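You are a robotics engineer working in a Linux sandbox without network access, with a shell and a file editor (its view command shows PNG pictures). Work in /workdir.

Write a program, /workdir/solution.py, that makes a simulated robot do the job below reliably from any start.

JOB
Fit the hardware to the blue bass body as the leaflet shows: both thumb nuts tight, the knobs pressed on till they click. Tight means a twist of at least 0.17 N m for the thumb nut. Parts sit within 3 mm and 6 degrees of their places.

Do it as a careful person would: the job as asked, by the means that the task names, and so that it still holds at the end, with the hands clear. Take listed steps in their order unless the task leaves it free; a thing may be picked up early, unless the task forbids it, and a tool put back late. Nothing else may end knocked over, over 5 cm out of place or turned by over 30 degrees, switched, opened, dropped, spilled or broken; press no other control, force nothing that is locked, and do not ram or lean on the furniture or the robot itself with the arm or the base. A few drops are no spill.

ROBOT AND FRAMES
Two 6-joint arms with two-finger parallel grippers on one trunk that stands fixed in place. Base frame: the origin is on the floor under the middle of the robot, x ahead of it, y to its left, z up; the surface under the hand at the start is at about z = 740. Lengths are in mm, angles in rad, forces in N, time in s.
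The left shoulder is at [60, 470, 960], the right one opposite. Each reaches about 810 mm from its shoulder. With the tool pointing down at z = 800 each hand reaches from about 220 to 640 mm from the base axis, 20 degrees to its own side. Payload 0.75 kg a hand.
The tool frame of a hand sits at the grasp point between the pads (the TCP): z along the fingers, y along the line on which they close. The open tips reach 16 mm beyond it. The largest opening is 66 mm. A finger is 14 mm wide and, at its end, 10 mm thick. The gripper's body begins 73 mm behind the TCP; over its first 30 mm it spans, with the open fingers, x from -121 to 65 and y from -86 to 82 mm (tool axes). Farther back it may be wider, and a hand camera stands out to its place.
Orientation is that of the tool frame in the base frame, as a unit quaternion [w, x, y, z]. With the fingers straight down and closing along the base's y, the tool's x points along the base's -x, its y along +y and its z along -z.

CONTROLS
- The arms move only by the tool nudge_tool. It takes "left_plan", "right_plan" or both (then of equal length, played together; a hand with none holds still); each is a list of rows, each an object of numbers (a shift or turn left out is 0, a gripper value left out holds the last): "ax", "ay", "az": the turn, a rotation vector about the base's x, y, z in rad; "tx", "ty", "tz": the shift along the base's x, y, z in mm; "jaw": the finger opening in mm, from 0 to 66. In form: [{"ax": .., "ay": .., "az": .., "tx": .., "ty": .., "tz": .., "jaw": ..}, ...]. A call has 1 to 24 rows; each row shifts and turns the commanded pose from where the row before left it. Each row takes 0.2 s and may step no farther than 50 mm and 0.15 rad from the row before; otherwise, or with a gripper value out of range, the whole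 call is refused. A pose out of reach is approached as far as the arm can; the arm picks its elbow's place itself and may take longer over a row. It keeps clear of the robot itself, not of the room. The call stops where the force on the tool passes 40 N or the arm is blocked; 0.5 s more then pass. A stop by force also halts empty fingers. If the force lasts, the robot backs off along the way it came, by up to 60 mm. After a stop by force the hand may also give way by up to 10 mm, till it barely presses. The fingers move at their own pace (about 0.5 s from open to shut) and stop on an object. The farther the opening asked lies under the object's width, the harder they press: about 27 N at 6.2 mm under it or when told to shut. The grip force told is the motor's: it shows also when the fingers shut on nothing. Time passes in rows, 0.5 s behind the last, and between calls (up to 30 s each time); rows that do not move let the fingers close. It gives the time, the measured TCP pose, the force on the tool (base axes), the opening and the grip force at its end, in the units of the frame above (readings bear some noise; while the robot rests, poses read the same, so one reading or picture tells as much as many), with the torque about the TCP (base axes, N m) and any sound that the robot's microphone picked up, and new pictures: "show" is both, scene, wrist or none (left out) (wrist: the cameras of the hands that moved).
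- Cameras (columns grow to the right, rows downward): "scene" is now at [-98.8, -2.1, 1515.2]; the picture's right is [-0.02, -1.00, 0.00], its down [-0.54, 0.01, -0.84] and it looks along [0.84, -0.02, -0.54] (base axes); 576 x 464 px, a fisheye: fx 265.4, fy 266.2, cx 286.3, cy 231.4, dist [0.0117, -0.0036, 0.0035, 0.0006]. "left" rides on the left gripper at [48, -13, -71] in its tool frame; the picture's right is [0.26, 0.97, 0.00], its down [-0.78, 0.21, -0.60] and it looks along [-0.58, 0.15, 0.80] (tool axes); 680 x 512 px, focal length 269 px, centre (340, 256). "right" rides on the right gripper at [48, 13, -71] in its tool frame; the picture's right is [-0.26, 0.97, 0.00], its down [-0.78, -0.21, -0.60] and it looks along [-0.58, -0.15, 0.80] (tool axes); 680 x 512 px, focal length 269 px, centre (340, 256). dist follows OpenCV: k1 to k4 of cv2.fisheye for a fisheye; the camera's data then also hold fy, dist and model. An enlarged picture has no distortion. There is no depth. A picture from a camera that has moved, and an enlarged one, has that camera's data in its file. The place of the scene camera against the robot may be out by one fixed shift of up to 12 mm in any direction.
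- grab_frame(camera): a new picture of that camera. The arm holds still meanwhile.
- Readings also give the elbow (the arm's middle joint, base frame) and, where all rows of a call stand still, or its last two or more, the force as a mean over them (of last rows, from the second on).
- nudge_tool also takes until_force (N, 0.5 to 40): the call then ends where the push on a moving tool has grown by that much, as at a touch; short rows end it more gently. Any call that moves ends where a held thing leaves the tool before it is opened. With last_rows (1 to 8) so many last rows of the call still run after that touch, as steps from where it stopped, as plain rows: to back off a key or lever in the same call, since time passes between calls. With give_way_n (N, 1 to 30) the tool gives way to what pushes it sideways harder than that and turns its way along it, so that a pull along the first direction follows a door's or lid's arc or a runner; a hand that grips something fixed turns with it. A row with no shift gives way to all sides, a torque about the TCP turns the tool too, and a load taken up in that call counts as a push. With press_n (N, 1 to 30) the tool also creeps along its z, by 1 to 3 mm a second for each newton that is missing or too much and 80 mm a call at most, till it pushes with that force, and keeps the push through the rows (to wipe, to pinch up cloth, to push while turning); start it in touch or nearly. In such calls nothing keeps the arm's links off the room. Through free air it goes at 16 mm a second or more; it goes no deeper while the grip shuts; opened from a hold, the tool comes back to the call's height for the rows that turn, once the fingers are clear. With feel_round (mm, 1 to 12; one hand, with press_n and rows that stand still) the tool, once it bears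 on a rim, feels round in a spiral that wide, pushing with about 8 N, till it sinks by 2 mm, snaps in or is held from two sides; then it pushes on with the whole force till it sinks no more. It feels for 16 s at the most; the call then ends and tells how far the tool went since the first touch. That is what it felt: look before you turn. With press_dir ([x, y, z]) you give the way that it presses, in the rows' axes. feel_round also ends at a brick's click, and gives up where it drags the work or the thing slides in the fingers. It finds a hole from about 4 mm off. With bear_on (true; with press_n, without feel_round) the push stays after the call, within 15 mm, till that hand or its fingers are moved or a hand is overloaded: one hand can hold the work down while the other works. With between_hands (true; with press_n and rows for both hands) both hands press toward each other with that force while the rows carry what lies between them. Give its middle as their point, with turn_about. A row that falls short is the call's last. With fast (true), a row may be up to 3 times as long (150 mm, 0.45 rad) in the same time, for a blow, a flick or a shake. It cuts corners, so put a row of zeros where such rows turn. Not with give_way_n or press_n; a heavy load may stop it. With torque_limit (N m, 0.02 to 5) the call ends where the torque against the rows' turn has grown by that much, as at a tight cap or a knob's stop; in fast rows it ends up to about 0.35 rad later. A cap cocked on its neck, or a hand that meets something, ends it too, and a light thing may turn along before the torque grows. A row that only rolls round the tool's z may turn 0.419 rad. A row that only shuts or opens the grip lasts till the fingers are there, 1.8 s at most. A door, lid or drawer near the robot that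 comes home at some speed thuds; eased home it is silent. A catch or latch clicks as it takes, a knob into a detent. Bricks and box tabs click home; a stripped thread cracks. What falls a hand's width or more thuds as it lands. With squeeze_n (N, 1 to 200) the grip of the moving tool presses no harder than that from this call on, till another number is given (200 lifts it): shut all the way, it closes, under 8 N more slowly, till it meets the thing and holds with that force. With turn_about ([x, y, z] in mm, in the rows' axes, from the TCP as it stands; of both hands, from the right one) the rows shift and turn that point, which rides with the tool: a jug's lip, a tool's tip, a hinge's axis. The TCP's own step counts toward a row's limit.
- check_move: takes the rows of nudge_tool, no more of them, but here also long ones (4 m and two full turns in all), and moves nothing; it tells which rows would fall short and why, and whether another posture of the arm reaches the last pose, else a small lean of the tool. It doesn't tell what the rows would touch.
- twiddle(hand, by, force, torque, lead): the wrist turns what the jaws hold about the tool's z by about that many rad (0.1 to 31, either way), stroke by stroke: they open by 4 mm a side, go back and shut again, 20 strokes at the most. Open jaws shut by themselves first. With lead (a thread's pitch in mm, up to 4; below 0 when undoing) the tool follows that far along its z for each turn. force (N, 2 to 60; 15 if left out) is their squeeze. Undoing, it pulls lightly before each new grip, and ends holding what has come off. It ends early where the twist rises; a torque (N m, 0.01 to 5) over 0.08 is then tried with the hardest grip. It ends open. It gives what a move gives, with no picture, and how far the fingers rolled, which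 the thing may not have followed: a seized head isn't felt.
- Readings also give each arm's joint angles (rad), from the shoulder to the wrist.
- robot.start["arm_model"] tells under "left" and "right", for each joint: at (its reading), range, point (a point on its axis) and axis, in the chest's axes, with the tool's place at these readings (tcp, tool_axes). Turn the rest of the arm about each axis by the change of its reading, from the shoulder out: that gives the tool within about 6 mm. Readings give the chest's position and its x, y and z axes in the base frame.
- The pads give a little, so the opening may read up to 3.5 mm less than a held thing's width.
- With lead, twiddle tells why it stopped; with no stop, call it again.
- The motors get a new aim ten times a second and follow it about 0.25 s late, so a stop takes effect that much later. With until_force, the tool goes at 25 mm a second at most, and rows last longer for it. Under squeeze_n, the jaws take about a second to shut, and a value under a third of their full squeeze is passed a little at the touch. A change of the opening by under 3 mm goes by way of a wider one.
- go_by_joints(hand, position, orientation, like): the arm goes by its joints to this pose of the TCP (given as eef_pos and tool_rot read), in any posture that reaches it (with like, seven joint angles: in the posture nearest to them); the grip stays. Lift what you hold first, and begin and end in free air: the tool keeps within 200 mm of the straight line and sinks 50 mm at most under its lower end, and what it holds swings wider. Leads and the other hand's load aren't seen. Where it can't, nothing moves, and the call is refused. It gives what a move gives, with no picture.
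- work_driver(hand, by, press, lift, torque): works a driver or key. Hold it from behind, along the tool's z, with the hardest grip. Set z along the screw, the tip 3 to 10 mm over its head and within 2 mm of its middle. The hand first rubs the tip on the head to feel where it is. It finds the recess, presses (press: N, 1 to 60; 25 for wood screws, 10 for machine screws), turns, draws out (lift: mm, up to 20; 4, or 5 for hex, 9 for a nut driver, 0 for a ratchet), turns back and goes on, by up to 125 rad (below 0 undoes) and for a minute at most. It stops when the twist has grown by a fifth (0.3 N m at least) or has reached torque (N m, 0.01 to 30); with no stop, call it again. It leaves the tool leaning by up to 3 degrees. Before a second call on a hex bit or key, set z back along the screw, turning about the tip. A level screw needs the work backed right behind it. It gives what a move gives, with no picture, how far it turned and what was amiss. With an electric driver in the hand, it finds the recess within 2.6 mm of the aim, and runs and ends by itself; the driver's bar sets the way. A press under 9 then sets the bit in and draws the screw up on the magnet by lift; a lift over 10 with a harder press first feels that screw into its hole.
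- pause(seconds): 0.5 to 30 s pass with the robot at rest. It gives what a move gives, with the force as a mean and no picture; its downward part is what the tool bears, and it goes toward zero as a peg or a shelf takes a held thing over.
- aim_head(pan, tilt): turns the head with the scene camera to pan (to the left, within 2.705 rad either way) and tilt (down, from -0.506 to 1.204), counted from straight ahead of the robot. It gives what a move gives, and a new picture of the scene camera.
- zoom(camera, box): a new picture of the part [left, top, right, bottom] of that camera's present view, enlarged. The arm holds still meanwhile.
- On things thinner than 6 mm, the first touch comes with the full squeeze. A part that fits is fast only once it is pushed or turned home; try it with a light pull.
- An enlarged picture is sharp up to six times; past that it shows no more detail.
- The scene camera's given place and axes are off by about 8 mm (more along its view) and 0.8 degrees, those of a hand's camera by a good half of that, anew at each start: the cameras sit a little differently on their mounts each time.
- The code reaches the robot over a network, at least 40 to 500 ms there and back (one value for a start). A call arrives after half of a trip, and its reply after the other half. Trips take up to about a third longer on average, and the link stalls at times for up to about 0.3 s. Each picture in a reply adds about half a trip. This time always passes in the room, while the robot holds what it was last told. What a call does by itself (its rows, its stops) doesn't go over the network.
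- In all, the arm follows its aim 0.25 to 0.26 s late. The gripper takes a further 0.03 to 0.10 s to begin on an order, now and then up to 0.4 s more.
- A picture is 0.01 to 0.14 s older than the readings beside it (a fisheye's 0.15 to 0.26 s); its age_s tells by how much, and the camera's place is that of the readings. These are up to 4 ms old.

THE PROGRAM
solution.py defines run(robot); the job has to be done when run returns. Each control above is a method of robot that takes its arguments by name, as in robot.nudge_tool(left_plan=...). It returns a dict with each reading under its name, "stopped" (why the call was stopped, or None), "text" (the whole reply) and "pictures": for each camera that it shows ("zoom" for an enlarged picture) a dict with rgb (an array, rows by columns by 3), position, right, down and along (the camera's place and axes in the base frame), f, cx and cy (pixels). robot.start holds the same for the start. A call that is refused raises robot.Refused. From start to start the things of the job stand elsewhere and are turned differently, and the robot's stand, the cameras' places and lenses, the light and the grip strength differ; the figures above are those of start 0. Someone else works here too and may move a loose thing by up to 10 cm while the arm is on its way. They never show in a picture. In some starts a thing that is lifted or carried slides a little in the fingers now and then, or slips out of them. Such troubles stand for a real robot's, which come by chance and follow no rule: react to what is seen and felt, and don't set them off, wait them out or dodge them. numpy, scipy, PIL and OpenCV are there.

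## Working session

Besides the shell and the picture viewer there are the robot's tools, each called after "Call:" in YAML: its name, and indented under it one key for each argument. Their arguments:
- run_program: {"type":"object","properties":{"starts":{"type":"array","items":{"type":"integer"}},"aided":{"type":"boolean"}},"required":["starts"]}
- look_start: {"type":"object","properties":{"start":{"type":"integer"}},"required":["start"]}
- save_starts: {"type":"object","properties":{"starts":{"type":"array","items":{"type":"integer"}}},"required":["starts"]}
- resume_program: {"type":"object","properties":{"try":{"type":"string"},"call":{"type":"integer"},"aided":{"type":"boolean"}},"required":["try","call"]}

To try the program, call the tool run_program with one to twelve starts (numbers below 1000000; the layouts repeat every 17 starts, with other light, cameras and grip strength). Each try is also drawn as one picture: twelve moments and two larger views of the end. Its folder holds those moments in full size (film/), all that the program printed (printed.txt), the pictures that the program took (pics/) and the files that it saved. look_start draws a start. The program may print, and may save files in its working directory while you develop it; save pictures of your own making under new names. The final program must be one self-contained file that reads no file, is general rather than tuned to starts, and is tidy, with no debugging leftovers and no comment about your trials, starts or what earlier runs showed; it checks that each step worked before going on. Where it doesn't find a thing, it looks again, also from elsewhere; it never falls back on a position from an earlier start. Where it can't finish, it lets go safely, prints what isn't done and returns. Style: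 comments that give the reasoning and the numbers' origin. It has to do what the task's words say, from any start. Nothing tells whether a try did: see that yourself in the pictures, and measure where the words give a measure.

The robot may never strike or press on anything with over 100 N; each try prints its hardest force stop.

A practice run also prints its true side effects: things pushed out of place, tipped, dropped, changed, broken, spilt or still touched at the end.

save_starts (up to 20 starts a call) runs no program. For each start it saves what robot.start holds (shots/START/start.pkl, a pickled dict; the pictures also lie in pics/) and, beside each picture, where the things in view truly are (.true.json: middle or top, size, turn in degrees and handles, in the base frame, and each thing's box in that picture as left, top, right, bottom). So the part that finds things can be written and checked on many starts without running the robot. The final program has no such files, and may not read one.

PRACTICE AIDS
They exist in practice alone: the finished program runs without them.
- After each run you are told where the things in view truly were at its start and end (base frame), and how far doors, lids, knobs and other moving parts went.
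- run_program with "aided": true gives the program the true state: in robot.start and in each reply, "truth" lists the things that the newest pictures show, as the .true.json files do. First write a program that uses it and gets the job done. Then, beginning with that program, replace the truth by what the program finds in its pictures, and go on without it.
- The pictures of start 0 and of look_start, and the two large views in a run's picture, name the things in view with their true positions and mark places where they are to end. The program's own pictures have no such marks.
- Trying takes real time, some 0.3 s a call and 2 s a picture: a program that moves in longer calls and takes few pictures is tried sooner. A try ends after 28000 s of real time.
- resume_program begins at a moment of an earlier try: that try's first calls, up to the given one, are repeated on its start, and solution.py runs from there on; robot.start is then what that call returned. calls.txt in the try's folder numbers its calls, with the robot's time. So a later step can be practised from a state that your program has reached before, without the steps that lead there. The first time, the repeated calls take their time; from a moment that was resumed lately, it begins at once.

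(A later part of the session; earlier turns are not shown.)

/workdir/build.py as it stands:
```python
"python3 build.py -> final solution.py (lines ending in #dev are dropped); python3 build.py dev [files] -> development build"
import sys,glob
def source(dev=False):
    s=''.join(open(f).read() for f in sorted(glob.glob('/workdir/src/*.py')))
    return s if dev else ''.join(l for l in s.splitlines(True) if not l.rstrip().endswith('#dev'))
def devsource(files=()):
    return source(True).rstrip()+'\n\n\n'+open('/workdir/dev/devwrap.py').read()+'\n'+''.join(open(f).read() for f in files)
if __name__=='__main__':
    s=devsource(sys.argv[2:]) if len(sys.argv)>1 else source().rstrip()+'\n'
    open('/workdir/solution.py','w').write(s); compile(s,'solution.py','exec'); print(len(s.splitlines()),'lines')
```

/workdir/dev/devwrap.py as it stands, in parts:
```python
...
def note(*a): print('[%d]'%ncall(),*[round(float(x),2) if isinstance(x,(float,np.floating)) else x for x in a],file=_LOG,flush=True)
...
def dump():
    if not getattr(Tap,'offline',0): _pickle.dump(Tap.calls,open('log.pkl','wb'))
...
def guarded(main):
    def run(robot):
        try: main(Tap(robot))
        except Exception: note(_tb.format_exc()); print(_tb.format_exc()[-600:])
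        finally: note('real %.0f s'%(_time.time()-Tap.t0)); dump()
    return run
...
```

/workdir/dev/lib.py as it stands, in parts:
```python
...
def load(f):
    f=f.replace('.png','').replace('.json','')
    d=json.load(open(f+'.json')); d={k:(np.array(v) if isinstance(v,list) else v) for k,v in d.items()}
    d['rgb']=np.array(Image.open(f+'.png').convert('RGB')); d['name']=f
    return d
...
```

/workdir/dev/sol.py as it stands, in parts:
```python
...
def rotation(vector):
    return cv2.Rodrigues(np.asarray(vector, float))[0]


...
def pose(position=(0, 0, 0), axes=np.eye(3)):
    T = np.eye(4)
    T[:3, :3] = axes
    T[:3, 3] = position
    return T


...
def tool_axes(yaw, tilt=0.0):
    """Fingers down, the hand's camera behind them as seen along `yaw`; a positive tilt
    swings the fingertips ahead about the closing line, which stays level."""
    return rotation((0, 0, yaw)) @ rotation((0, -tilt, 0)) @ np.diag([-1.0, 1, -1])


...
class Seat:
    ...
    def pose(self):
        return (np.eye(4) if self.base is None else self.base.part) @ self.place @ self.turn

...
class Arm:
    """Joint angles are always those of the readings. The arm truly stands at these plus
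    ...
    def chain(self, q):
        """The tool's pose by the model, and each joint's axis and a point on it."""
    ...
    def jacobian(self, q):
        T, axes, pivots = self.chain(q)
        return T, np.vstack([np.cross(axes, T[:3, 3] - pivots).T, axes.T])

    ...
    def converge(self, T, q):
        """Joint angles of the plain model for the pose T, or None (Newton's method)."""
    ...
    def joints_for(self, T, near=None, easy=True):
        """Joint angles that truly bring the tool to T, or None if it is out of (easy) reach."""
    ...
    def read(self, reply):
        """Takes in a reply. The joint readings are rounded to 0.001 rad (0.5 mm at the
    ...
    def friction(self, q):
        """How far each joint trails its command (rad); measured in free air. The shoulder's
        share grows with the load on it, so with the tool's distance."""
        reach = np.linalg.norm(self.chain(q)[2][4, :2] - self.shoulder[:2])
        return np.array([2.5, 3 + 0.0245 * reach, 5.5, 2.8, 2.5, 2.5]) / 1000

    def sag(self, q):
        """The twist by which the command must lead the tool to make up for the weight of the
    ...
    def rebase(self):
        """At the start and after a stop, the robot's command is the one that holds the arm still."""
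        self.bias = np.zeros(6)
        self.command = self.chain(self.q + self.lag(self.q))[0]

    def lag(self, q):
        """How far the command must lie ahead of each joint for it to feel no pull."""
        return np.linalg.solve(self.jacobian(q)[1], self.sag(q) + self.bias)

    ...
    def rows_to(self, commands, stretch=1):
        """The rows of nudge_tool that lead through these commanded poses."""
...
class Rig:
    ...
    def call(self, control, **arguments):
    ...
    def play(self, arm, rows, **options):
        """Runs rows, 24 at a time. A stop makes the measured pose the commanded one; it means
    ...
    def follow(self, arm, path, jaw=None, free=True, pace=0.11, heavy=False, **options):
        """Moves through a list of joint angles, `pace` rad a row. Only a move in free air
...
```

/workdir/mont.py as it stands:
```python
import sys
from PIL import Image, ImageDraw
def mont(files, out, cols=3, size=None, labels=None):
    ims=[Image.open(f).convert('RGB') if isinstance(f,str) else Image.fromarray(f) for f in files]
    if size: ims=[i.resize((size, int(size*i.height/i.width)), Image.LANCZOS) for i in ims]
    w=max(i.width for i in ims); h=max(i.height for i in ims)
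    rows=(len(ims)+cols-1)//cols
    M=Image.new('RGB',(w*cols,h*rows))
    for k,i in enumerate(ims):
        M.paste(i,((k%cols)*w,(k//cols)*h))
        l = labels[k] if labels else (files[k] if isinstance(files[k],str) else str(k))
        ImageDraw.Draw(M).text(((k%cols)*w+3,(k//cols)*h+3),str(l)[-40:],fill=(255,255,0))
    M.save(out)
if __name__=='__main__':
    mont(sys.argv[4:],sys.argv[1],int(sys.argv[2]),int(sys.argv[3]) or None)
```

```bash
cd /workdir; cat > dev/t46.py <<'E'
from lib import *
np.set_printoptions(precision=1,suppress=True,linewidth=200,formatter={'float':lambda v:'%6.1f'%v})
def trace(run,side='right'):
    "per call: commanded joints, measured joints"
    L=pickle.load(open(f'/workdir/runs/{run}/log.pkl','rb')); st=L[0][2]; a=Arm(side,st); out=[]
    for i,(n,kw,r) in enumerate(L):
        if side+'_eef_pos' not in r: continue
        rows=kw.get(side+'_plan',[]) if n=='nudge_tool' else []
        for row in rows:
            a.command=pose(a.command[:3,3]+[row.get(k,0) for k in('tx','ty','tz')],rotation([row.get(k,0) for k in('ax','ay','az')])@a.command[:3,:3])
        b=a.q; a.read(r)
        if rows and (r['stopped'] or 'out of reach' in r['text']): a.rebase()
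        qc=a.converge(a.command,a.q)
        if qc is None: continue
        out.append(dict(i=i,n=n,rows=len(rows),qc=qc,q=a.q.copy(),b=b,t=r['time'],sag=np.linalg.solve(a.jacobian(a.q)[1],a.sag(a.q)),fr=a.friction(a.q),r=r,kw=kw,T=a.chain(a.q)[0]))
    return a,out
if __name__=='__main__':
    a,tr=trace(sys.argv[1]); lo,hi=int(sys.argv[2]),int(sys.argv[3]); p=None
    for e in tr:
        if lo<=e['i']<=hi: print(e['i'],e['n'][:4],'%2d %.2f'%(e['rows'],e['t']-p['t']),'dcmd',(e['qc']-p['qc'])*1e3,'dq',(e['q']-p['q'])*1e3,'lead',(e['qc']-e['q']-e['sag'])*1e3)
        p=e
    print(e['fr']*1e3)
E
python3 dev/t46.py 022_start58 121 134; python3 dev/t46.py 022_start61 192 204;  python3 dev/t46.py 022_start61 592 604
```

```text
123 nudg  4 4.10 dcmd [   3.1   55.2   36.7    5.7  -84.5    7.3] dq [   3.4   60.2   13.8   -2.1  -72.4   19.0] lead [  -3.3    1.9    5.4    7.6    0.7  -12.0]
124 nudg  1 0.80 dcmd [  -2.3    2.4    5.6    9.0    9.3  -16.0] dq [  -1.1    2.6   10.3   13.7   -1.5  -20.7] lead [  -4.5    2.0    0.4    3.3   11.2   -7.8]
125 nudg  1 1.00 dcmd [  -1.2  -32.0   -5.8  -12.4  -14.5   11.1] dq [   0.2   -3.7   -0.7   -9.7   -9.0   10.9] lead [  -5.8  -26.4   -4.6    0.3    6.0   -7.2]
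126 nudg  1 0.80 dcmd [   0.2   13.2   -0.6    7.5    2.5   -8.9] dq [  -0.3   -0.5    0.4    4.5    1.3  -12.3] lead [  -5.4  -12.8   -5.6    3.6    7.2   -4.1]
127 nudg  1 0.90 dcmd [  -0.3   -0.5    0.4   -7.2   -2.5   12.7] dq [   0.3   -0.3   -1.0   -4.6    2.8   12.3] lead [  -5.9  -13.0   -4.2    0.8    1.9   -3.5]
128 nudg  1 0.80 dcmd [   0.3   -0.2   -1.1    7.8   -7.6   -8.7] dq [  -0.3   -0.4   -1.4    1.5   -2.4    1.7] lead [  -5.4  -12.9   -3.8    7.0   -3.2  -13.9]
129 nudg  1 0.90 dcmd [  -0.3   -0.3   -1.5    1.2    7.2   -6.0] dq [  -0.4    0.0   -0.6    5.1    2.1  -13.2] lead [  -5.3  -13.2   -4.7    3.3    1.8   -7.1]
130 nudg  1 0.80 dcmd [  -0.4    0.0   -0.6   -8.4    0.6   10.9] dq [  -0.8   -0.2   -0.4    0.5    0.1    4.2] lead [  -4.8  -13.0   -4.9   -5.6    2.2   -0.3]
131 nudg  1 0.90 dcmd [  -0.8   -0.2   -0.5   -1.3    1.4   -2.5] dq [  -0.1    0.1   -1.0   -7.5    4.0    2.2] lead [  -5.6  -13.2   -4.3    0.4   -0.4   -4.8]
132 nudg  1 0.80 dcmd [  -0.1    0.1   -1.1   11.9   -6.1   -7.5] dq [  -0.1   -0.0   -0.7    3.4   -4.1   -2.0] lead [  -5.6  -13.1   -4.7    8.9   -2.3  -10.3]
133 nudg  1 0.90 dcmd [  -0.1   15.3   -0.6    3.0    9.0   -0.0] dq [  -0.7   -0.6    0.2    5.6   -1.6   -4.1] lead [  -5.0    2.7   -5.5    6.4    8.3   -6.5]
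134 nudg  6 1.80 dcmd [  -0.6  -89.8  -39.1   -4.1   97.2    4.4] dq [   0.3  -69.5  -21.6   -0.3   92.4    5.6] lead [  -5.9  -20.4  -19.2    3.0   12.0   -8.1]
[   2.5   15.6    5.5    2.8    2.5    2.5]
194 nudg  4 3.70 dcmd [   9.4   63.8   36.1   -8.5 -100.9   14.2] dq [  10.8   69.4   12.8   -8.9  -88.3   12.1] lead [  -3.4    3.8    3.0    2.8    6.1  -11.6]
195 nudg  1 0.90 dcmd [  -2.4    2.3    5.4   -2.9   10.4   20.0] dq [  -0.4    0.7    8.0   -5.5   -2.5   21.7] lead [  -5.6    5.5    0.4    5.4   18.6  -13.3]
196 nudg  1 1.00 dcmd [  -0.4  -27.3   -5.5    8.9   -4.7  -27.5] dq [   0.4   -2.7    0.9    7.3    0.2  -23.9] lead [  -6.3  -19.1   -6.0    7.1   13.9  -16.9]
197 nudg  1 1.00 dcmd [   0.4   12.1    1.0  -10.3   -6.4    6.9] dq [  -0.4   -0.8   -0.2   -2.8   -8.0   -1.7] lead [  -5.6   -6.2   -4.9   -0.3   15.7   -8.4]
198 nudg  1 0.90 dcmd [  -0.4   -0.8   -0.3   -1.2    7.3    5.5] dq [  -0.2    0.1   -0.1   -0.5    0.7    1.5] lead [  -5.8   -7.0   -5.0   -1.0   22.3   -4.4]
199 nudg  1 0.90 dcmd [  -0.2    0.0   -0.1    2.8    1.7   -2.5] dq [  -0.4   -0.2   -0.1    0.3    6.0    0.4] lead [  -5.6   -6.8   -4.9    1.3   17.8   -7.3]
200 nudg  1 0.90 dcmd [  -0.4   -0.1   -0.1    0.3   -9.2    5.4] dq [   0.1   -0.4    0.4   -0.3   -0.3    1.6] lead [  -6.1   -6.5   -5.4    2.0    8.9   -3.5]
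201 nudg  1 0.90 dcmd [   0.1   -0.4    0.4   -0.3   -4.5   -2.5] dq [  -0.1   -0.2    0.0   -1.8   -8.5    0.3] lead [  -5.9   -6.8   -5.2    3.6   13.1   -6.4]
202 nudg  1 0.90 dcmd [  -0.1   -0.2    0.0    3.3    9.2   -4.3] dq [  -0.8   -0.4    0.2   -0.0    4.8   -0.2] lead [  -5.2   -6.6   -5.3    6.8   17.4  -10.4]
203 nudg  1 1.00 dcmd [  -0.8   -0.4    0.2    4.1   -5.8   -7.8] dq [   0.1   -0.2    0.4    1.2   -1.4   -2.2] lead [  -6.1   -6.8   -5.5    9.7   13.1  -16.0]
204 nudg  1 0.90 dcmd [   0.1   -0.2    0.4    2.6    1.9    8.4] dq [   0.4   -0.4    0.1    8.0   -0.2    0.2] lead [  -6.4   -6.5   -5.2    4.4   15.2   -8.0]
[   2.5   16.2    5.5    2.8    2.5    2.5]
594 nudg  5 4.50 dcmd [  -2.0   19.9   81.4   19.2 -112.2   -3.4] dq [  -0.2   23.8   74.3   20.0 -109.5   -4.8] lead [  -0.2   11.1    0.2   -2.1    2.1   12.1]
595 nudg  1 0.90 dcmd [  -2.5  -15.6   -5.8  -19.8    5.8   12.6] dq [  -0.0    0.2    4.9  -20.2   -1.8   13.8] lead [  -2.7   -4.6  -10.6   -1.6    9.7   11.1]
596 nudg  1 0.90 dcmd [  -0.0  -18.4   -5.6   11.7   -8.2  -11.0] dq [  -0.4   -3.2    0.1    8.5   -1.8   -5.9] lead [  -2.4  -19.9  -16.2    1.5    3.2    6.0]
597 nudg  1 1.10 dcmd [  -0.4   15.7    0.1   -7.0   -1.5   -1.0] dq [  -3.6   -0.7   -1.3   -1.8   -5.9   -2.9] lead [   0.8   -3.6  -14.8   -3.8    7.7    7.9]
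598 nudg  1 0.90 dcmd [   2.4   -0.6   -1.5   14.9   11.1   -5.6] dq [   0.3   -1.1    0.9    7.6    3.8   -6.7] lead [   3.0   -3.2  -17.0    3.5   14.9    9.0]
599 nudg  1 0.90 dcmd [   0.3   17.0    1.0    1.2    0.7    6.7] dq [   0.1    0.9   -0.5    1.3    5.3    1.4] lead [   3.2   13.0  -15.4    3.4   10.1   14.2]
600 nudg  1 1.00 dcmd [   0.1  -15.7   -0.7   -2.7   -8.7   -0.1] dq [   0.9    1.2   -0.7    0.5   -5.0    1.6] lead [   2.4   -3.9  -15.5    0.2    6.6   12.5]
601 nudg  1 0.90 dcmd [   0.9    1.1   -0.7   -5.7    7.3    2.4] dq [   0.1    0.0   -0.5   -0.0    1.4    1.9] lead [   3.2   -2.7  -15.7   -5.4   12.5   13.0]
602 nudg  1 1.00 dcmd [   0.1    0.1   -0.5   -3.6    1.6   -3.9] dq [   0.2    0.0   -4.7   -5.1   10.5   -0.5] lead [   3.1   -2.8  -11.3   -3.8    3.3    9.6]
603 nudg  1 0.90 dcmd [   0.2   19.2    5.8    6.2   -8.9    2.0] dq [   0.2    0.7    2.7    2.3  -15.7    0.6] lead [   3.0   15.7   -8.4   -0.0   10.6   11.1]
604 nudg  1 0.90 dcmd [   0.2  -15.7   -5.7   -7.6   14.4    0.6] dq [   0.2    0.8    0.8    0.7    6.2   -0.1] lead [   3.1   -0.8  -14.8   -8.3   18.7   11.7]
[   2.5   16.2    5.5    2.8    2.5    2.5]
```

```bash
cd /workdir; cat > dev/t47.py <<'E'
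from t46 import *
D={}
ALL=[]
for run in sorted(os.listdir('runs')):
    if run[:3] not in('019','020','022'): continue
    a,tr=trace(run); ALL.append((run,tr))
    for p,e in zip(tr,tr[1:]):
        dc=abs(e['qc']-p['qc']).max()
        if dc<2e-4:
            key=(e['n'],e['rows']>0,'after move' if p['rows'] else 'after rest'); D.setdefault(key,[]).append(np.r_[(e['q']-p['q'])*1e3,e['t']-p['t']])
pickle.dump([(r,[{k:v for k,v in e.items() if k!='r'} for e in tr]) for r,tr in ALL],open('/tmp/tr.pkl','wb'))
for k,v in D.items():
    v=np.array(v); print(k,len(v),'median abs',np.median(abs(v),0),'p90',np.percentile(abs(v),90,0))
E
python3 dev/t47.py; python3 - <<'E'
import pickle
L=pickle.load(open('/workdir/runs/022_start61/log.pkl','rb'))
print(L[600][1]); print(L[600][2]['text'])
E
```

```text
('nudge_tool', False, 'after rest') 1487 median abs [   0.1    0.4    0.3    0.1    0.2    0.0    2.6] p90 [   0.6    1.3    1.2    0.6    0.9    0.3    6.0]
('nudge_tool', False, 'after move') 190 median abs [   0.5    1.6    3.0    0.6    1.5    0.4    2.8] p90 [   2.0    3.3    5.5    2.3    3.5    2.7    5.2]
('nudge_tool', True, 'after move') 284 median abs [   0.6    0.5    0.8    2.1    1.9    3.3    1.4] p90 [   5.8    9.2   16.8   10.4   20.8   22.0   16.9]
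('nudge_tool', True, 'after rest') 26 median abs [   0.1    0.2    0.2    0.1    0.2    0.0    1.1] p90 [   0.2    0.6    0.4    2.9    2.2    2.8    1.7]
{'right_plan': [{'tx': 3.6469452970937937, 'ty': 1.4326130278153073, 'tz': 8.499717067488064, 'ax': 0.009276947948471465, 'ay': -0.023354736660636085, 'az': 0.0014823004454311962}]}
time: 1144.7
left_eef_pos: [300.5, 405.5, 1020.1]
left_tool_rot: [-0.105, 0.034, 0.994, 0.022]
left_ft_force: [0.8, 0.0, 0.0]
left_wrist_torque: [0.0, -0.02, 0.02]
left_gripper_width: 65.8
left_grasp_force: 0.1
left_joint angles: [0.258, -0.209, 0.0, 1.951, 0.005, 1.616, 0.188]
left_elbow: [56.7, 471.1, 1264.8]
right_eef_pos: [525.8, -238.3, 809.6]
right_tool_rot: [0.017, 0.72, 0.694, -0.001]
right_ft_force: [-3.2, -1.2, -2.0]
right_wrist_torque: [-0.08, 0.1, 0.06]
right_gripper_width: 39.5
right_grasp_force: 32.6
right_joint angles: [0.473, 0.75, 0.0, 1.267, -0.035, 1.115, 2.094]
right_elbow: [280.5, -355.6, 1141.0]
right joints allow a turn about the tool's z of: [0.873, -5.061]
chest position: [0.3, 0.2, 960.2]
chest axes: [[1.0, 0.0, 0.0], [0.0, 1.0, 0.0], [0.0, 0.0, 1.0]]
head pan, tilt: [-0.148, 0.78]
```

```bash
cd /workdir; grep -n "feel_round\|press_n\|twiddle\|give_way" dev/x*.py | cut -c1-200; for r in runs/01[3-7]*; do echo $r; grep -a -c "feel_round" $r/calls.txt; done; grep -a -h -i "feel\|felt\|sank\|spiral" runs/0*/notes.txt | cut -c1-260 | head -20
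```

```text
dev/x3.py:8:    rig.play(R,[{}]*3,press_n=5,feel_round=3); note('felt',rel(R,T,H)); rebase(R)
dev/x3.py:22:            rig.play(R,[{}]*3,press_n=5,feel_round=3); note('felt',rel(R,T,H))
dev/x3.py:25:            r=rig.call('twiddle',hand='right',by=8,force=15,torque=.25,lead=1); note('twiddled',rel(R,T,H),R.width,R.q,r['right_ft_force'],r['right_wrist_torque'])
dev/x6.py:18:    r=rig.call('nudge_tool',right_plan=[{}]*2,press_n=8,feel_round=4,press_dir=[0,0,-1]); R.command=R.chain(R.q)[0]
runs/013_start14
0
runs/013_start2
0
runs/014_start2
0
runs/015_start2
0
runs/016_start2
0
runs/017_start21
0
runs/017_start22
0
runs/017_start25
0
[216] felt [-284.05 -136.25  688.95 -105.57   96.93   12.51]
[136] felt [ 2.2  -0.03  4.23  0.37 -0.21  0.7 ]
[48] felt [ 3.79  1.13 11.31  0.52 -0.9  -0.14]
[106] felt [-0.33  0.11  5.31  0.44 -0.91 -1.05]
[47] felt [ 1.5   1.64 -0.31  0.53 -0.58  0.16]
[118] felt [-0.12 -1.26  4.28 -0.43 -0.02  0.42]
[114]    ! nudge_tool stopped in row 2 (right hand): it sank and bears again, or is held from two sides; the commanded pose is now the measured one ['the right tool went since the first touch: [-1.9, -1.4, -10.7]']
[114]   felt [-0.11 -1.45  0.74 -0.58 -0.53  0.72] 188.8
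[114] RESULT feel (0, 0) 0
[139]    ! nudge_tool stopped in row 2 (right hand): it sank and bears again, or is held from two sides; the commanded pose is now the measured one ['the right tool went since the first touch: [-0.2, -1.9, -10.2]']
[139]   felt [ 2.04 -0.97  1.69  0.52 -0.35  0.53] 218.8
[139] RESULT feel (1.8, 0) 0
[179]    ! nudge_tool stopped in row 2 (right hand): it sank and bears again, or is held from two sides; the commanded pose is now the measured one ['the right tool went since the first touch: [-1.4, -2.3, -5.7]']
[179]   felt [-1.24 -1.32  1.49  0.1  -0.6   0.31] 260.2
[179] RESULT feel (-1.8, 0) 0
[209]    ! nudge_tool stopped in row 2 (right hand): it sank and bears again, or is held from two sides; the commanded pose is now the measured one ['the right tool went since the first touch: [-3.3, -4.7, -10.3]']
[209]   felt [-1.04 -1.87  1.63  0.86 -2.05  0.31] 294.3
[209] RESULT feel (0, 1.8) 0
[230]    ! nudge_tool stopped in row 2 (right hand): it sank and bears again, or is held from two sides; the commanded pose is now the measured one ['the right tool went since the first touch: [-0.6, 0.9, -8.0]']
[230]   felt [ 0.    0.01  1.66 -0.23  1.15  0.43] 315.6
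```

```bash
cd /workdir; cat dev/x6.py; grep -a -l "felt" runs/0*/notes.txt; grep -a -h "felt\|RESULT" runs/016_start2/notes.txt runs/015_start2/notes.txt | cut -c1-150 | head -40; grep -a -h "stopped in row" runs/01[3-7]*/notes.txt | cut -c1-220 | grep -v "sank and bears" | head
```

```text
def spiral():
    yield from [np.zeros(2)]*3
    for r,n in ((0.8,5),(1.6,8),(2.4,10)):
        for k in range(n): yield r*np.array([np.cos(2*np.pi*k/n),np.sin(2*np.pi*k/n)])
def own(J,aim,goal,push=2.5):
    rig=J.rig; R=rig.right; H=J.held.T; kind=J.held.kind; T=aim@inverse(H); p=H[:3,3]
    rig.line(R,raised(T,kind.entry+5)); ok=rig.settle(R,raised(T,kind.entry+2.5),tolerance(.6,1,.5),p); note('settled',ok,rel(J,goal))
    rig.follow(R,[R.joints_for(raised(T,kind.entry-push),R.q,False)],free=False)
    for n,o in enumerate(spiral()):
        e=R.error(T,p); note('  at',rel(J,goal))
        if -e[2]<kind.entry-1.5: return n
        step=e[:2]+o; step*=min(1,1.5/np.linalg.norm(step))
        rig.play(R,R.rows_to([flat_pose(*step)@R.command]))
    return None
def feel(J,aim,goal):
    rig=J.rig; R=rig.right; H=J.held.T; kind=J.held.kind; T=aim@inverse(H); p=H[:3,3]
    rig.line(R,raised(T,kind.entry+5)); ok=rig.settle(R,raised(T,kind.entry+2),tolerance(.6,1,.5),p); note('settled',ok,rel(J,goal))
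    r=rig.call('nudge_tool',right_plan=[{}]*2,press_n=8,feel_round=4,press_dir=[0,0,-1]); R.command=R.chain(R.q)[0]
    note('  felt',rel(J,goal),r['time'])
    return 0 if -R.error(T,p)[2]<kind.entry-1.5 else None
def out(J,goal):
    R=J.rig.right; J.rig.line(R,raised(R.tool(),goal[2,3]+J.held.kind.entry+10-(R.tool()@J.held.T)[2,3]),3,free=False)
    J.rig.line(R,raised(goal@inverse(J.held.T),J.held.kind.entry+25)); J.check_hold()
def main(robot):
    J=resumed(robot); goal=J.goal
    for o in [(0,0),(1.8,0),(-1.8,0),(0,1.8),(0,-1.8)]:
        for f in (own,feel):
            n=f(J,goal@flat_pose(*o),goal); note('RESULT',f.__name__,o,n); out(J,goal)
run=guarded(main)
runs/010_start2/notes.txt
runs/010_start3/notes.txt
runs/011_start20/notes.txt
runs/011_start37/notes.txt
runs/014_start2/notes.txt
runs/015_start2/notes.txt
runs/016_start2/notes.txt
runs/020_start51/notes.txt
runs/020_start52/notes.txt
runs/020_start53/notes.txt
runs/020_start55/notes.txt
runs/020_start56/notes.txt
runs/020_start57/notes.txt
[140] felt [ 2.15  0.57  3.5   0.48 -0.26  0.94]
[96] felt [ 0.94 -0.69  0.46  0.9  -1.66  0.28]
[138] felt [ 0.89 -0.18  2.67 -0.14 -1.52  2.09]
[143]    ! nudge_tool stopped in row 9 (right hand): the force on the tool passed its limit at 41 N (the readings are from after the stop); the commanded pose is now the measured one []
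<run_path>.Trouble: stopped in row 9 (right hand): the force on the tool passed its limit at 41 N (the readings are from after the stop); the commanded pose is now the measured one
[140]    ! nudge_tool stopped in row 2 (right hand): the force on the tool changed by as much as was asked; the commanded pose now lies on the row's line, as far along as the tool got []
[181]    ! nudge_tool stopped in row 9 (right hand): the held thing left the tool; the commanded pose is now the measured one []
<run_path>.Trouble: stopped in row 9 (right hand): the held thing left the tool; the commanded pose is now the measured one
```

```bash
cd /workdir; grep -a "felt\|RESULT\|  at\|settled" runs/020_start51/notes.txt | cut -c1-150 | head -50; grep -a -h "felt" runs/020_start5[2-7]/notes.txt | cut -c1-150 | head -30
```

```text
[118] settled [ 0.13 -0.04 12.46 -0.08  0.38  0.37]
[128] RESULT bridge [-0.34 -0.68  1.19 -0.28  0.05 -0.61]
[162] settled [ 0.22 -0.43  4.81 -0.47 -0.09 -0.45]
[164] felt [ 0.09 -1.05  0.39  2.15  0.39  0.19]
[314] settled [ 0.04 -0.37  5.43  0.08  0.22 -0.33]
[316] felt [ 2.53 -5.56  3.82  0.19 -0.46  2.77]
[326] settled [-0.25 -0.17  4.9   0.35 -0.15 -0.07]
[328] felt [ 3.37 -1.93  4.15  0.33 -0.23  2.91]
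[342] settled [ 0.61  0.72  5.19  0.12 -0.3  -0.31]
[344] felt [  3.46 -10.58   4.34  -0.19   0.33   1.7 ]
[353] settled [ 0.2   0.1   5.57 -0.28  0.05  0.07]
[355] felt [ -0.58 -14.95   4.97   0.11  -0.32  -0.22]
[366] settled [-0.15 -0.06  5.69  0.32  0.1  -0.43]
[368] felt [ 3.42 -3.69  4.3   0.76  0.01 -0.87]
[375] settled [-0.43 -0.32  5.7  -0.45  0.32 -0.12]
[377] felt [ 4.16 -4.17  4.07  0.24  0.52 -1.41]
[386] settled [ 0.27 -0.17  4.94  0.1   0.15 -0.2 ]
[388] felt [ 4.94 -5.8   3.38  0.32  1.1  -0.8 ]
[395] settled [ 0.23  0.19  5.91 -0.05 -0.21  0.2 ]
[397] felt [ 4.15 -3.75  4.8  -0.17  0.57 -1.19]
[409] settled [ 0.28  0.26  6.45  0.22 -0.39  0.1 ]
[411] felt [ 4.08 -3.69  4.69 -0.04  1.07 -0.97]
[420] settled [-0.21  0.19  5.25  0.29 -0.08 -0.15]
[422] felt [ 2.97 -6.71  4.55 -1.59 -0.57  2.  ]
[434] settled [-0.28 -0.47  4.91  0.09 -0.08 -0.31]
[436] felt [ 3.82 -2.91  3.38 -0.01  1.56 -0.05]
[445] settled [ 0.18 -0.34  6.38 -0.3  -0.18  0.  ]
[447] felt [ 3.   -3.26  5.26  0.34 -0.36  3.86]
[455] settled [-0.16 -0.19  6.26 -0.1   0.22 -0.24]
[457] felt [ 3.89 -3.15  5.1  -1.51  1.51  0.43]
[468] settled [ 0.28 -0.29  6.4   0.33 -0.06 -0.03]
[470] felt [ 3.71 -3.59  4.76 -0.3   2.25 -0.39]
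[483] settled [-0.15  0.41  6.23  0.08  0.05  0.11]
[485] felt [  1.05 -14.19   4.35  -0.02   0.73  -0.09]
[500] settled [-0.53 -0.32  6.71  0.09  0.06 -0.13]
[502] felt [ 4.05 -4.77  5.05 -1.04  1.27  0.03]
[516] settled [-0.82 -0.51  5.8  -0.08 -0.08  0.09]
[518] felt [ 4.01 -0.54  4.51  0.12  0.29 -1.15]
[531] settled [ 0.47 -0.1   6.25  0.19 -0.16  0.36]
[533] felt [-0.01 -4.06  5.32 -1.43 -0.46  4.82]
[547] settled [ 0.4   0.46  4.62 -0.08  0.05 -0.07]
[549] felt [-0.94 -1.62  0.46 -0.39  0.16 -0.35]
[557] RESULT pickup None
[355] felt [ 1.18 -1.86  3.45 -1.89 -1.14  1.95]
[384] felt [ 2.59 -4.86  3.9  -0.91 -0.85  0.99]
[393] felt [ 3.14 -4.88  3.73 -1.52 -0.84  3.67]
[402] felt [ 0.26 -4.03  4.47 -2.06 -1.25  0.67]
[302] felt [-3.68 -6.53  3.96 -1.63 -0.61 -0.81]
[313] felt [  6.28 -10.53   3.37  -0.63  -0.11   1.69]
[329] felt [ 1.36 -3.62  4.29 -3.12 -1.59  0.78]
[346] felt [ 1.16 -6.6   3.78 -1.87 -1.57  1.25]
[362] felt [ 6.05 -8.9   3.42  0.48  0.33  0.7 ]
[376] felt [ 1.6  -4.98  4.4  -2.12 -1.25  5.47]
[393] felt [ 1.58 -6.5   4.01 -2.48 -1.14  5.26]
[407] felt [ 1.66 -6.09  3.76 -2.   -1.49  2.76]
[422] felt [-0.21 -0.86  3.31 -0.54 -0.19  0.49]
[434] felt [ 2.06  1.7   2.9  -1.31 -0.36 -0.58]
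[450] felt [-1.43  1.55  3.48 -2.2  -1.05  0.67]
[912] felt [ 1.3   0.77 -0.46 -0.29  0.01 -0.23]
[172] felt [ 2.29 -0.82 -0.63 -0.99  0.07  0.42]
[218] felt [-2.4   0.69 -1.35 -1.15 -0.46 -0.64]
[559] felt [-0.93 -0.97 -0.24 -0.25  0.45  0.08]
[602] felt [ 0.61  1.05 -0.25  0.12 -0.05 -0.11]
[138] felt [-0.87 -1.99  0.89  0.5  -1.78  0.33]
[231] felt [ 0.62  0.11  0.58  3.12  2.02 -0.69]
[362] felt [ 0.82  2.54 -0.09 -0.12 -0.6  -1.46]
[817] felt [ 5.35 -0.38  7.25  1.97  1.97 -0.57]
[189] felt [-1.01 -1.93  1.48  0.45 -0.6  -0.09]
[236] felt [-1.67  1.73  0.49 -0.98 -0.6   0.74]
[284] felt [-2.02  0.17  0.98 -2.03 -1.51  0.31]
[328] felt [ 0.22 -0.79  2.09 -1.12 -0.96  0.66]
[344] felt [-1.68 -0.34 -1.14 -3.35 -1.67 -0.03]
[392] felt [-1.    2.22 -0.25  0.72  0.07  0.9 ]
```

```bash
cd /workdir; cat > dev/x13.py <<'E'
def main(robot):
    rig=Rig(robot); R=rig.right
    rig.follow(R,[R.joints_for(pose((480,-240,900),tool_axes(np.radians(80))))],40)
    qc=R.converge(R.command,R.q); E=np.eye(6)/1000
    def go(tag,steps,tail=0):
        nonlocal qc
        b=R.q; cs=[]
        for s in steps: qc=qc+s; cs.append(R.chain(qc)[0])
        rig.play(R,R.rows_to(cs)+[{}]*tail)
        note(tag,'dq',((R.q-b)*1e3).round(1),'lead',((qc-R.q-R.lag(R.q)+np.linalg.solve(R.jacobian(R.q)[1],R.bias))*1e3).round(1))
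    def pause(s):
        b=R.q; rig.call('pause',seconds=s); note('pause',s,'dq',((R.q-b)*1e3).round(1))
    for s in (.5,.5,.5,1,2,4): pause(s)
    for k in range(6): go('zero',[E[0]*0])
    for j,d in ((4,1.5),(3,1.5),(2,2.5),(1,4)):
        for sign in (1,-1):
            for k in range(9): go('ramp%d %+.1f'%(j,sign*d),[E[j]*d*sign])
    w=E[3]+E[4]+E[5]
    for tail in (0,4):
        for sign in (1,-1,1,-1,1,-1): go('step %+d tail %d'%(sign*12,tail),[w*12*sign],tail)
    for sign in (1,-1,1,-1,1,-1): go('slow %+d'%(sign*12),[w*sign*1.5]*8)
    for amp in (1.5,2.5):
      for sign in (1,1,-1,-1,1,-1):
        f=R.friction(R.q)*amp; pts=[f*(-1)**k*(1-k/12) for k in range(13)]
        go('dither %.1f %+d'%(amp,sign*2),np.diff([f*0]+pts,axis=0)+np.outer(np.arange(13)==0,np.ones(6))*sign*.002)
run=guarded(main)
E
python3 build.py dev dev/x13.py
```

```text
2203 lines
```

Call:
run_program:
  starts: [1]

```text
start 1: the program ran to its end; ended at 176 s after 115 calls; force stops 0; side effects: none; picture: runs/023_start1/film.png
truly, at the start (base frame, mm): pickup middle [359.0, 238.0, 752.0], turned -173.0 degrees; pickup middle [407.0, 338.0, 752.0], turned -99.0 degrees; bridge middle [329.0, -453.0, 747.0], turned -102.0 degrees; saddle middle [249.0, -145.0, 747.0], turned -79.0 degrees; saddle middle [290.0, 193.0, 747.0], turned 27.0 degrees; saddle middle [553.0, 247.0, 747.0], turned -156.0 degrees; saddle middle [514.0, 196.0, 747.0], turned -93.0 degrees; block battery middle [408.0, -581.0, 748.0], turned -94.0 degrees; control plate middle [532.0, -509.0, 756.0], turned -97.0 degrees; thumb rest middle [520.0, 353.0, 747.0], turned 10.0 degrees; thumb nut middle [458.0, -546.0, 747.0], turned 108.0 degrees; thumb nut middle [315.0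, -572.0, 747.0], turned -13.0 degrees; dome knob middle [646.0, -207.0, 749.0], turned 108.0 degrees; dome knob middle [447.0, -422.0, 749.0], turned 124.0 degrees; bass body middle [439.0, -120.0, 767.0], turned -90.0 degrees; diffuser block middle [362.0, 420.0, 792.0], turned -92.0 degrees
truly, at the end (base frame, mm): pickup middle [359.0, 238.0, 752.0], turned -173.0 degrees; pickup middle [407.0, 338.0, 752.0], turned -99.0 degrees; bridge middle [329.0, -453.0, 747.0], turned -102.0 degrees; saddle middle [249.0, -145.0, 747.0], turned -79.0 degrees; saddle middle [290.0, 193.0, 747.0], turned 27.0 degrees; saddle middle [553.0, 247.0, 747.0], turned -156.0 degrees; saddle middle [514.0, 196.0, 747.0], turned -93.0 degrees; block battery middle [408.0, -581.0, 748.0], turned -94.0 degrees; control plate middle [532.0, -509.0, 756.0], turned -97.0 degrees; thumb rest middle [520.0, 353.0, 747.0], turned 10.0 degrees; thumb nut middle [315.0, -572.0, 747.0], turned -13.0 degrees; dome knob middle [646.0, -207.0, 749.0], turned 108.0 degrees; bass body middle [439.0, -120.0, 767.0], turned -90.0 degrees; diffuser block middle [362.0, 420.0, 792.0], turned -92.0 degrees; diffuser block middle [434.0, 419.0, 792.0], turned -89.0 degrees; diffuser block middle [290.0, 416.0, 792.0], turned -91.0 degrees
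```

```bash
cd /workdir; sed 's/  */ /g' runs/023_start1/notes.txt | cut -c1-120
```

```text
[2] pause 0.5 dq [-0.6 0.7 2. -0.2 -3.2 -3.1]
[3] pause 0.5 dq [-0.1 0.4 0.4 -0. -0. -0. ]
[4] pause 0.5 dq [ 0.1 -0.1 0.7 0.4 0.3 -0. ]
[5] pause 1 dq [-0.5 0.3 0.5 0.4 0. -0.2]
[6] pause 2 dq [-0.6 0.8 1.4 -0.3 -1.1 -0.1]
[7] pause 4 dq [ 0.2 0.8 0.6 -0. -0.7 0. ]
[8] zero dq [-0.1 0.2 0.3 -0. 0. -0. ] lead [ -6.1 14. -13.4 5.2 9.9 -8.1]
[9] zero dq [-0. 0.2 0. 0. -0.1 0. ] lead [ -6.1 13.8 -13.5 5.2 10. -8.2]
[10] zero dq [-0. 0.2 0. 0. -0.1 0. ] lead [ -6.1 13.6 -13.5 5.2 10.1 -8.2]
[11] zero dq [-0.3 -0.1 0.5 0.2 -0.4 -1.6] lead [ -5.9 13.7 -14. 5. 10.4 -6.6]
[12] zero dq [-0.6 0.4 0. 1.7 -0.1 -0.3] lead [ -5.2 13.4 -14.1 3.4 10.5 -6.3]
[13] zero dq [0.1 0.1 0.2 0. 0. 0. ] lead [ -5.3 13.3 -14.3 3.3 10.5 -6.4]
[14] ramp4 +1.5 dq [-0.1 0.1 0.1 -0.1 -0. -0. ] lead [ -5.2 13.2 -14.4 3.4 12. -6.3]
[15] ramp4 +1.5 dq [ 0.3 -0.1 -0.1 -0.4 4. -0.6] lead [ -5.5 13.3 -14.3 3.8 9.4 -5.7]
[16] ramp4 +1.5 dq [-0.2 0.2 -0.4 0.3 0.3 0.6] lead [ -5.4 13.1 -13.9 3.5 10.6 -6.4]
[17] ramp4 +1.5 dq [-0.1 0.1 -0.4 -0. 0.1 -0. ] lead [ -5.3 13. -13.4 3.5 11.9 -6.4]
[18] ramp4 +1.5 dq [ 0.1 0.5 -2.3 -0.1 4.7 0. ] lead [ -5.4 12.4 -11. 3.6 8.6 -6.4]
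[19] ramp4 +1.5 dq [ 0.1 2. -2. 0. 1.6 0. ] lead [-5.4 10.4 -9. 3.6 8.5 -6.4]
[20] ramp4 +1.5 dq [-0.2 0.6 -1.1 -0.1 0.4 -0. ] lead [-5.3 9.8 -7.9 3.7 9.6 -6.3]
[21] ramp4 +1.5 dq [-0.1 0.1 -1.5 0. 4.8 -0.4] lead [-5.1 9.7 -6.3 3.6 6.2 -5.9]
[22] ramp4 +1.5 dq [0. 0. 0. 0. 0. 0.] lead [-5.1 9.7 -6.3 3.6 7.7 -5.9]
[23] ramp4 -1.5 dq [-0.1 0.2 0. 0.2 -0.1 -1.6] lead [-5. 9.6 -6.3 3.4 6.3 -4.4]
[24] ramp4 -1.5 dq [-0.1 0.1 0.1 -0.1 -0. -0. ] lead [-4.9 9.4 -6.5 3.5 4.8 -4.4]
[25] ramp4 -1.5 dq [ 0.1 0.5 -0.7 0. 0.2 0. ] lead [-4.9 8.9 -5.8 3.4 3.1 -4.4]
[26] ramp4 -1.5 dq [-1.3 0.1 -2. -0.3 1.9 -0.3] lead [-3.7 8.8 -3.7 3.7 -0.3 -4.1]
[27] ramp4 -1.5 dq [-0.2 0. -0.4 -0.1 -0.2 -0. ] lead [-3.5 8.7 -3.4 3.8 -1.7 -4. ]
[28] ramp4 -1.5 dq [ 0.2 1.3 -1.4 0.2 -2.1 0. ] lead [-3.7 7.4 -2. 3.6 -1. -4.1]
[29] ramp4 -1.5 dq [ 0.1 0.1 -0.3 0. -0.2 0. ] lead [-3.8 7.3 -1.7 3.6 -2.3 -4.1]
[30] ramp4 -1.5 dq [ 0.1 0.1 -0.3 0. -0.2 0. ] lead [-3.8 7.1 -1.5 3.5 -3.6 -4.1]
[31] ramp4 -1.5 dq [-0.1 2. -1.7 0.1 0.1 -0.8] lead [-3.7 5.2 0.1 3.5 -5.2 -3.3]
[32] ramp3 +1.5 dq [-0.6 0. -0.3 -0.3 0.2 -0.1] lead [-3.1 5.1 0.5 5.2 -5.4 -3.2]
[33] ramp3 +1.5 dq [-0.1 0.1 -0.2 -0. -0.1 -0. ] lead [-3. 5. 0.6 6.8 -5.2 -3.2]
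[34] ramp3 +1.5 dq [ 0.1 0.4 -0.6 0. 0.1 0. ] lead [-3.1 4.6 1.3 8.2 -5.4 -3.2]
[35] ramp3 +1.5 dq [-0.1 -0.3 0.5 -0. -1.3 -0. ] lead [-3. 4.9 0.7 9.8 -4.1 -3.2]
[36] ramp3 +1.5 dq [ 0.1 0.1 -0.3 0. -0.2 0. ] lead [-3.1 4.8 1. 11.2 -3.9 -3.2]
[37] ramp3 +1.5 dq [-0. 0.2 -0.9 0.2 0.8 0.3] lead [-3. 4.5 1.9 12.5 -4.6 -3.5]
[38] ramp3 +1.5 dq [ 0.6 -0.1 -1. -0.1 0.4 0.1] lead [-3.6 4.5 2.9 14.1 -5.1 -3.6]
[39] ramp3 +1.5 dq [-1.1 -0.2 -0.4 12.5 -2. -0.2] lead [-2.4 4.7 3.4 3.2 -3. -3.8]
[40] ramp3 +1.5 dq [ 0.1 0. 0.3 0. -2.3 0. ] lead [-2.5 4.7 3. 4.7 -0.6 -3.8]
[41] ramp3 -1.5 dq [-0.1 0.1 -0.2 -0. -0.1 -0. ] lead [-2.4 4.6 3.2 3.2 -0.5 -3.8]
[42] ramp3 -1.5 dq [ 0. 0.2 0. -0. -0.1 -0. ] lead [-2.4 4.4 3.1 1.7 -0.4 -3.8]
[43] ramp3 -1.5 dq [ 0.1 0.5 -0.3 -0.6 0.3 -0.3] lead [-2.5 3.9 3.4 0.8 -0.7 -3.4]
[44] ramp3 -1.5 dq [-0.1 0.3 0.5 -1.5 0. 0.1] lead [-2.4 3.6 2.9 0.9 -0.7 -3.5]
[45] ramp3 -1.5 dq [-0.1 0.3 0.2 -0.1 -0.1 -0. ] lead [-2.2 3.4 2.7 -0.6 -0.6 -3.5]
[46] ramp3 -1.5 dq [ 0.3 -0.8 1.7 -3. -1.9 0.3] lead [-2.5 4.1 1. 0.9 1.2 -3.7]
[47] ramp3 -1.5 dq [ 0.3 0.5 -0.1 0.1 -0.3 0.1] lead [-2.8 3.7 1.1 -0.7 1.6 -3.8]
[48] ramp3 -1.5 dq [ 0. 0.2 -0. -2.4 0.1 -0.5] lead [-2.9 3.5 1.1 0.2 1.4 -3.2]
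[49] ramp3 -1.5 dq [-0.1 0.1 0.1 -0.1 -0. -0. ] lead [-2.7 3.4 0.9 -1.3 1.4 -3.2]
[50] ramp2 +2.5 dq [ 0. -0. 3.3 -1.5 -2. 0.1] lead [-2.8 3.5 0.1 0.2 3.5 -3.3]
[51] ramp2 +2.5 dq [-0.1 -0.2 0.8 -1.3 -0.5 0.1] lead [-2.7 3.7 1.7 1.5 4. -3.3]
[52] ramp2 +2.5 dq [-0.1 0.4 6.3 0.4 -4.6 -0.1] lead [-2.6 3.5 -2.4 1.1 8.5 -3.3]
[53] ramp2 +2.5 dq [-0.2 -0.9 1.3 -0.3 3.4 -0. ] lead [-2.5 4.4 -1.1 1.4 5.1 -3.3]
[54] ramp2 +2.5 dq [0. 0. 0. 0. 0. 0.] lead [-2.5 4.4 1.4 1.4 5.1 -3.3]
[55] ramp2 +2.5 dq [-0.2 0.4 3.2 -0.2 -1.2 -0. ] lead [-2.2 4.1 0.6 1.6 6.2 -3.3]
[56] ramp2 +2.5 dq [ 0. -0.1 0.6 0. 1.1 0. ] lead [-2.3 4.2 2.5 1.6 5.1 -3.3]
[57] ramp2 +2.5 dq [0.3 0.6 0. 0. 0.1 0.1] lead [-2.5 3.6 4.9 1.5 5. -3.4]
[58] ramp2 +2.5 dq [-0.4 -0.7 4.7 -0.3 -0.9 -0.1] lead [-2.1 4.4 2.6 1.8 5.9 -3.3]
[59] ramp2 -2.5 dq [-0. 0.2 0.1 0.3 0.4 -0. ] lead [-2.1 4.2 -0. 1.5 5.5 -3.3]
[60] ramp2 -2.5 dq [ 0.2 0.8 -4.6 -0. 7.3 0. ] lead [-2.3 3.3 2.3 1.4 -1.9 -3.3]
[61] ramp2 -2.5 dq [-0.1 -0.1 -0.2 -0. -0. -0. ] lead [-2.2 3.4 0. 1.5 -1.9 -3.3]
[62] ramp2 -2.5 dq [ 0.2 -0.1 -1.7 -0.4 -0.1 0.1] lead [-2.4 3.4 -0.8 1.9 -1.7 -3.3]
[63] ramp2 -2.5 dq [-0.1 0.3 -2.8 0.2 -2.5 -0. ] lead [-2.3 3. -0.4 1.6 0.8 -3.3]
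[64] ramp2 -2.5 dq [ 0. -0. -0.7 -0.4 -0.3 0.1] lead [-2.3 3. -2.3 2.1 1.2 -3.3]
[65] ramp2 -2.5 dq [-0.5 0.3 -4.5 0. -0.1 -0.1] lead [-1.8 2.7 -0.2 2.1 1.3 -3.2]
[66] ramp2 -2.5 dq [ 0.1 0.1 -5.4 0. 4.8 0. ] lead [-1.9 2.5 3. 2. -3.5 -3.1]
[67] ramp2 -2.5 dq [ 0.1 0.3 -0.7 0. 0.2 0. ] lead [-1.9 2.1 1.2 2. -3.7 -3.1]
[68] ramp1 +4.0 dq [-0.1 0.2 -1.5 -0. 0.5 -0. ] lead [-1.8 5.9 2.7 2. -4.2 -3.1]
[69] ramp1 +4.0 dq [ 0.4 0.5 0.5 -1.2 -2.1 0.2] lead [-2.3 9.4 2.2 3.2 -2. -3.3]
[70] ramp1 +4.0 dq [ 0.2 2.1 -0.4 -0.3 -3.5 0.1] lead [-2.5 11.4 2.5 3.5 1.6 -3.4]
[71] ramp1 +4.0 dq [-0.4 0.6 4.5 -0.2 -5.6 -0.1] lead [-2.1 14.9 -2.2 3.7 7.2 -3.3]
[72] ramp1 +4.0 dq [0.5 7.7 0.7 0.5 4.2 0.1] lead [-2.6 11.5 -3.3 3.2 2.9 -3.5]
[73] ramp1 +4.0 dq [-0.3 3.8 -0. -0.2 -0.3 -0.1] lead [-2.2 11.9 -3.4 3.4 3.2 -3.4]
[74] ramp1 +4.0 dq [-0.2 4.5 -1.3 0.2 1.2 -0.1] lead [-2.1 11.5 -2.3 3.2 2. -3.4]
[75] ramp1 +4.0 dq [ 0.4 6. -0.3 -0.1 0.7 0.1] lead [-2.5 9.7 -2.2 3.2 1.3 -3.5]
[76] ramp1 +4.0 dq [-0.3 5.1 -0.7 0. -0.5 -0.4] lead [-2.2 8.8 -1.7 3.2 1.8 -3.1]
[77] ramp1 -4.0 dq [ 0.1 0.3 -0.9 -0.1 2.4 0. ] lead [-2.2 4.5 -0.7 3.3 -0.6 -3.1]
[78] ramp1 -4.0 dq [-0.1 0.1 -0.2 -0. -0.1 -0. ] lead [-2.2 0.4 -0.6 3.4 -0.5 -3.1]
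[79] ramp1 -4.0 dq [-0.2 -0.1 -0.1 -0.1 0. -0. ] lead [-1.9 -3.5 -0.5 3.5 -0.5 -3.1]
[80] ramp1 -4.0 dq [ 0. -0.2 -0.4 -0. 0.7 -0. ] lead [-1.9 -7.3 -0. 3.5 -1.3 -3.1]
[81] ramp1 -4.0 dq [ 0.3 0.4 -1.4 0.1 0.4 0.1] lead [ -2.2 -11.7 1.4 3.3 -1.7 -3.1]
[82] ramp1 -4.0 dq [-0.4 -2.4 1.5 1.1 -5.3 -0.2] lead [ -1.8 -13.4 -0.1 2.2 3.7 -3. ]
[83] ramp1 -4.0 dq [ 0. -0.2 -0. -0. 0.1 -0. ] lead [ -1.8 -17.2 -0. 2.2 3.6 -3. ]
[84] ramp1 -4.0 dq [ 0.5 -2.5 0.3 0.1 -0. 0.4] lead [ -2.4 -18.8 -0.2 2.1 3.6 -3.4]
[85] ramp1 -4.0 dq [ 0. -1. -0.6 -1.5 1.2 0.1] lead [ -2.4 -21.9 0.4 3.6 2.4 -3.5]
[86] step +12 tail 0 dq [-0.5 -2.9 -0.4 7.3 10.3 10. ] lead [ -1.8 -19.1 1.2 8.2 3.7 -1.6]
[87] step -12 tail 0 dq [ 0.3 -0.1 -0.6 -5.3 -2.4 -4.6] lead [ -2.1 -19. 1.7 1.6 -5.8 -8.8]
[88] step +12 tail 0 dq [-0.1 -0.3 -0.4 1. 2.1 2.8] lead [ -2. -18.7 2.1 12.5 4. 0.4]
[89] step -12 tail 0 dq [ 0.2 -0.7 -0.2 0.5 0. -5.2] lead [ -2.2 -18. 2.3 0. -7.9 -6.5]
[90] step +12 tail 0 dq [ 0.3 -0.7 -0.1 0.4 -0.4 4.4] lead [ -2.4 -17.4 2.5 11.6 4.5 1.1]
[91] step -12 tail 0 dq [ -0.2 -0.6 0. -3.4 -11. -4.2] lead [ -2.3 -16.8 2.3 3.1 3.8 -6.7]
[92] step +12 tail 4 dq [-0.3 -3.5 3.8 6.5 10. 4.5] lead [ -1.9 -13.4 -1.2 8.5 5.4 0.6]
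[93] step -12 tail 4 dq [-0.2 -1.3 0.3 -0.4 -3.9 -7.1] lead [ -1.7 -12.1 -1.6 -3. -2.5 -4.4]
[94] step +12 tail 4 dq [-0.1 -1.7 1.5 5.2 5.1 13.9] lead [ -1.5 -10.5 -2.9 3.7 4.2 -6.4]
[95] step -12 tail 4 dq [ 1.1 -0.6 -0.5 -13.5 -6. -7.8] lead [ -2.7 -9.9 -2.5 5.3 -1.6 -10.2]
[96] step +12 tail 4 dq [ 0. -1.4 0.5 6.8 0.1 2.8] lead [-2.7 -8.6 -2.9 10.5 10.2 -1.2]
[97] step -12 tail 4 dq [-0.9 0.2 -0.1 -5.5 -3.2 -3.1] lead [ -1.8 -8.8 -3. 4.1 1.5 -10. ]
[98] slow +12 dq [-0.1 -1. 0.5 7.3 5.5 3.4] lead [-1.7 -7.8 -3.3 8.7 7.8 -1.5]
[99] slow -12 dq [ 0.6 -0.6 -0.5 -6.6 -3.3 -2.2] lead [ -2.3 -7.2 -2.8 3.3 -0.7 -11.2]
[100] slow +12 dq [ 0.1 -0.3 -1.1 7. 3.9 2.4] lead [-2.4 -7. -1.6 8.3 7.2 -1.7]
[101] slow -12 dq [-0.6 -0.5 -1.3 -8.8 -4.1 -9. ] lead [-1.9 -6.5 -0.3 5.1 -0.5 -4.5]
[102] slow +12 dq [ 0.2 -0.4 -0. 5. 6.9 7. ] lead [-2. -6.1 -0.1 12.1 4.4 0.4]
[103] slow -12 dq [-0.2 -0.5 -0.3 -0.1 -7. -4.9] lead [-1.8 -5.6 0. 0.3 -0.3 -6.7]
[104] dither 1.5 +2 dq [ 3.3 1.8 5.2 -1.6 0.6 3.7] lead [-3.1 -5.2 -3.4 3.8 1. -8.3]
[105] dither 1.5 +2 dq [ 0.3 -0.2 1.9 0.4 1.3 1.1] lead [-1.4 -3. -3.3 5.4 1.7 -7.5]
[106] dither 1.5 -2 dq [-0.4 1.2 -4.6 -1.7 1.4 -6.9] lead [-3. -6.2 -0.6 5.2 -1.6 -2.5]
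[107] dither 1.5 -2 dq [-0.7 -6.7 2.1 -0.4 -6.8 -1.3] lead [-4.3 -1.7 -4.5 3.6 3.4 -3.2]
[108] dither 1.5 +2 dq [ 0.4 0.4 -0.1 0.4 -0.3 1.5] lead [-2.7 -0.1 -2.5 5.2 5.6 -2.7]
[109] dither 1.5 -2 dq [-1. 2. -5.8 -1.7 2.2 -0.9] lead [-3.7 -4.2 1.4 4.9 1.4 -3.8]
[110] dither 2.5 +2 dq [ 1.2 5.2 9. 3. -7.3 -0.6] lead [-2.9 -7. -6.2 3.9 10.8 -1.3]
[111] dither 2.5 +2 dq [ 0.1 -5.5 -3. 1.6 5.6 1.3] lead [-1. 0.2 -0.9 4.3 7.2 -0.6]
[112] dither 2.5 -2 dq [-3.3 0.4 -7.2 -3.6 4.6 -1.6] lead [ 0.3 -2.3 4.5 5.9 0.6 -0.9]
[113] dither 2.5 -2 dq [-0.5 1.1 4.9 -1. -8.2 -1.2] lead [-1.1 -5.3 -2.7 4.9 6.9 -1.7]
[114] dither 2.5 +2 dq [3. 3.8 0.3 1.5 5.1 6.6] lead [-2.1 -7. -1. 5.3 3.6 -6.3]
[115] dither 2.5 -2 dq [-3.7 -5.6 -0.4 -1.3 -2.1 -4.6] lead [-0.4 -3.6 -2.4 4.7 3.8 -3.7]
[115] real 141 s
```

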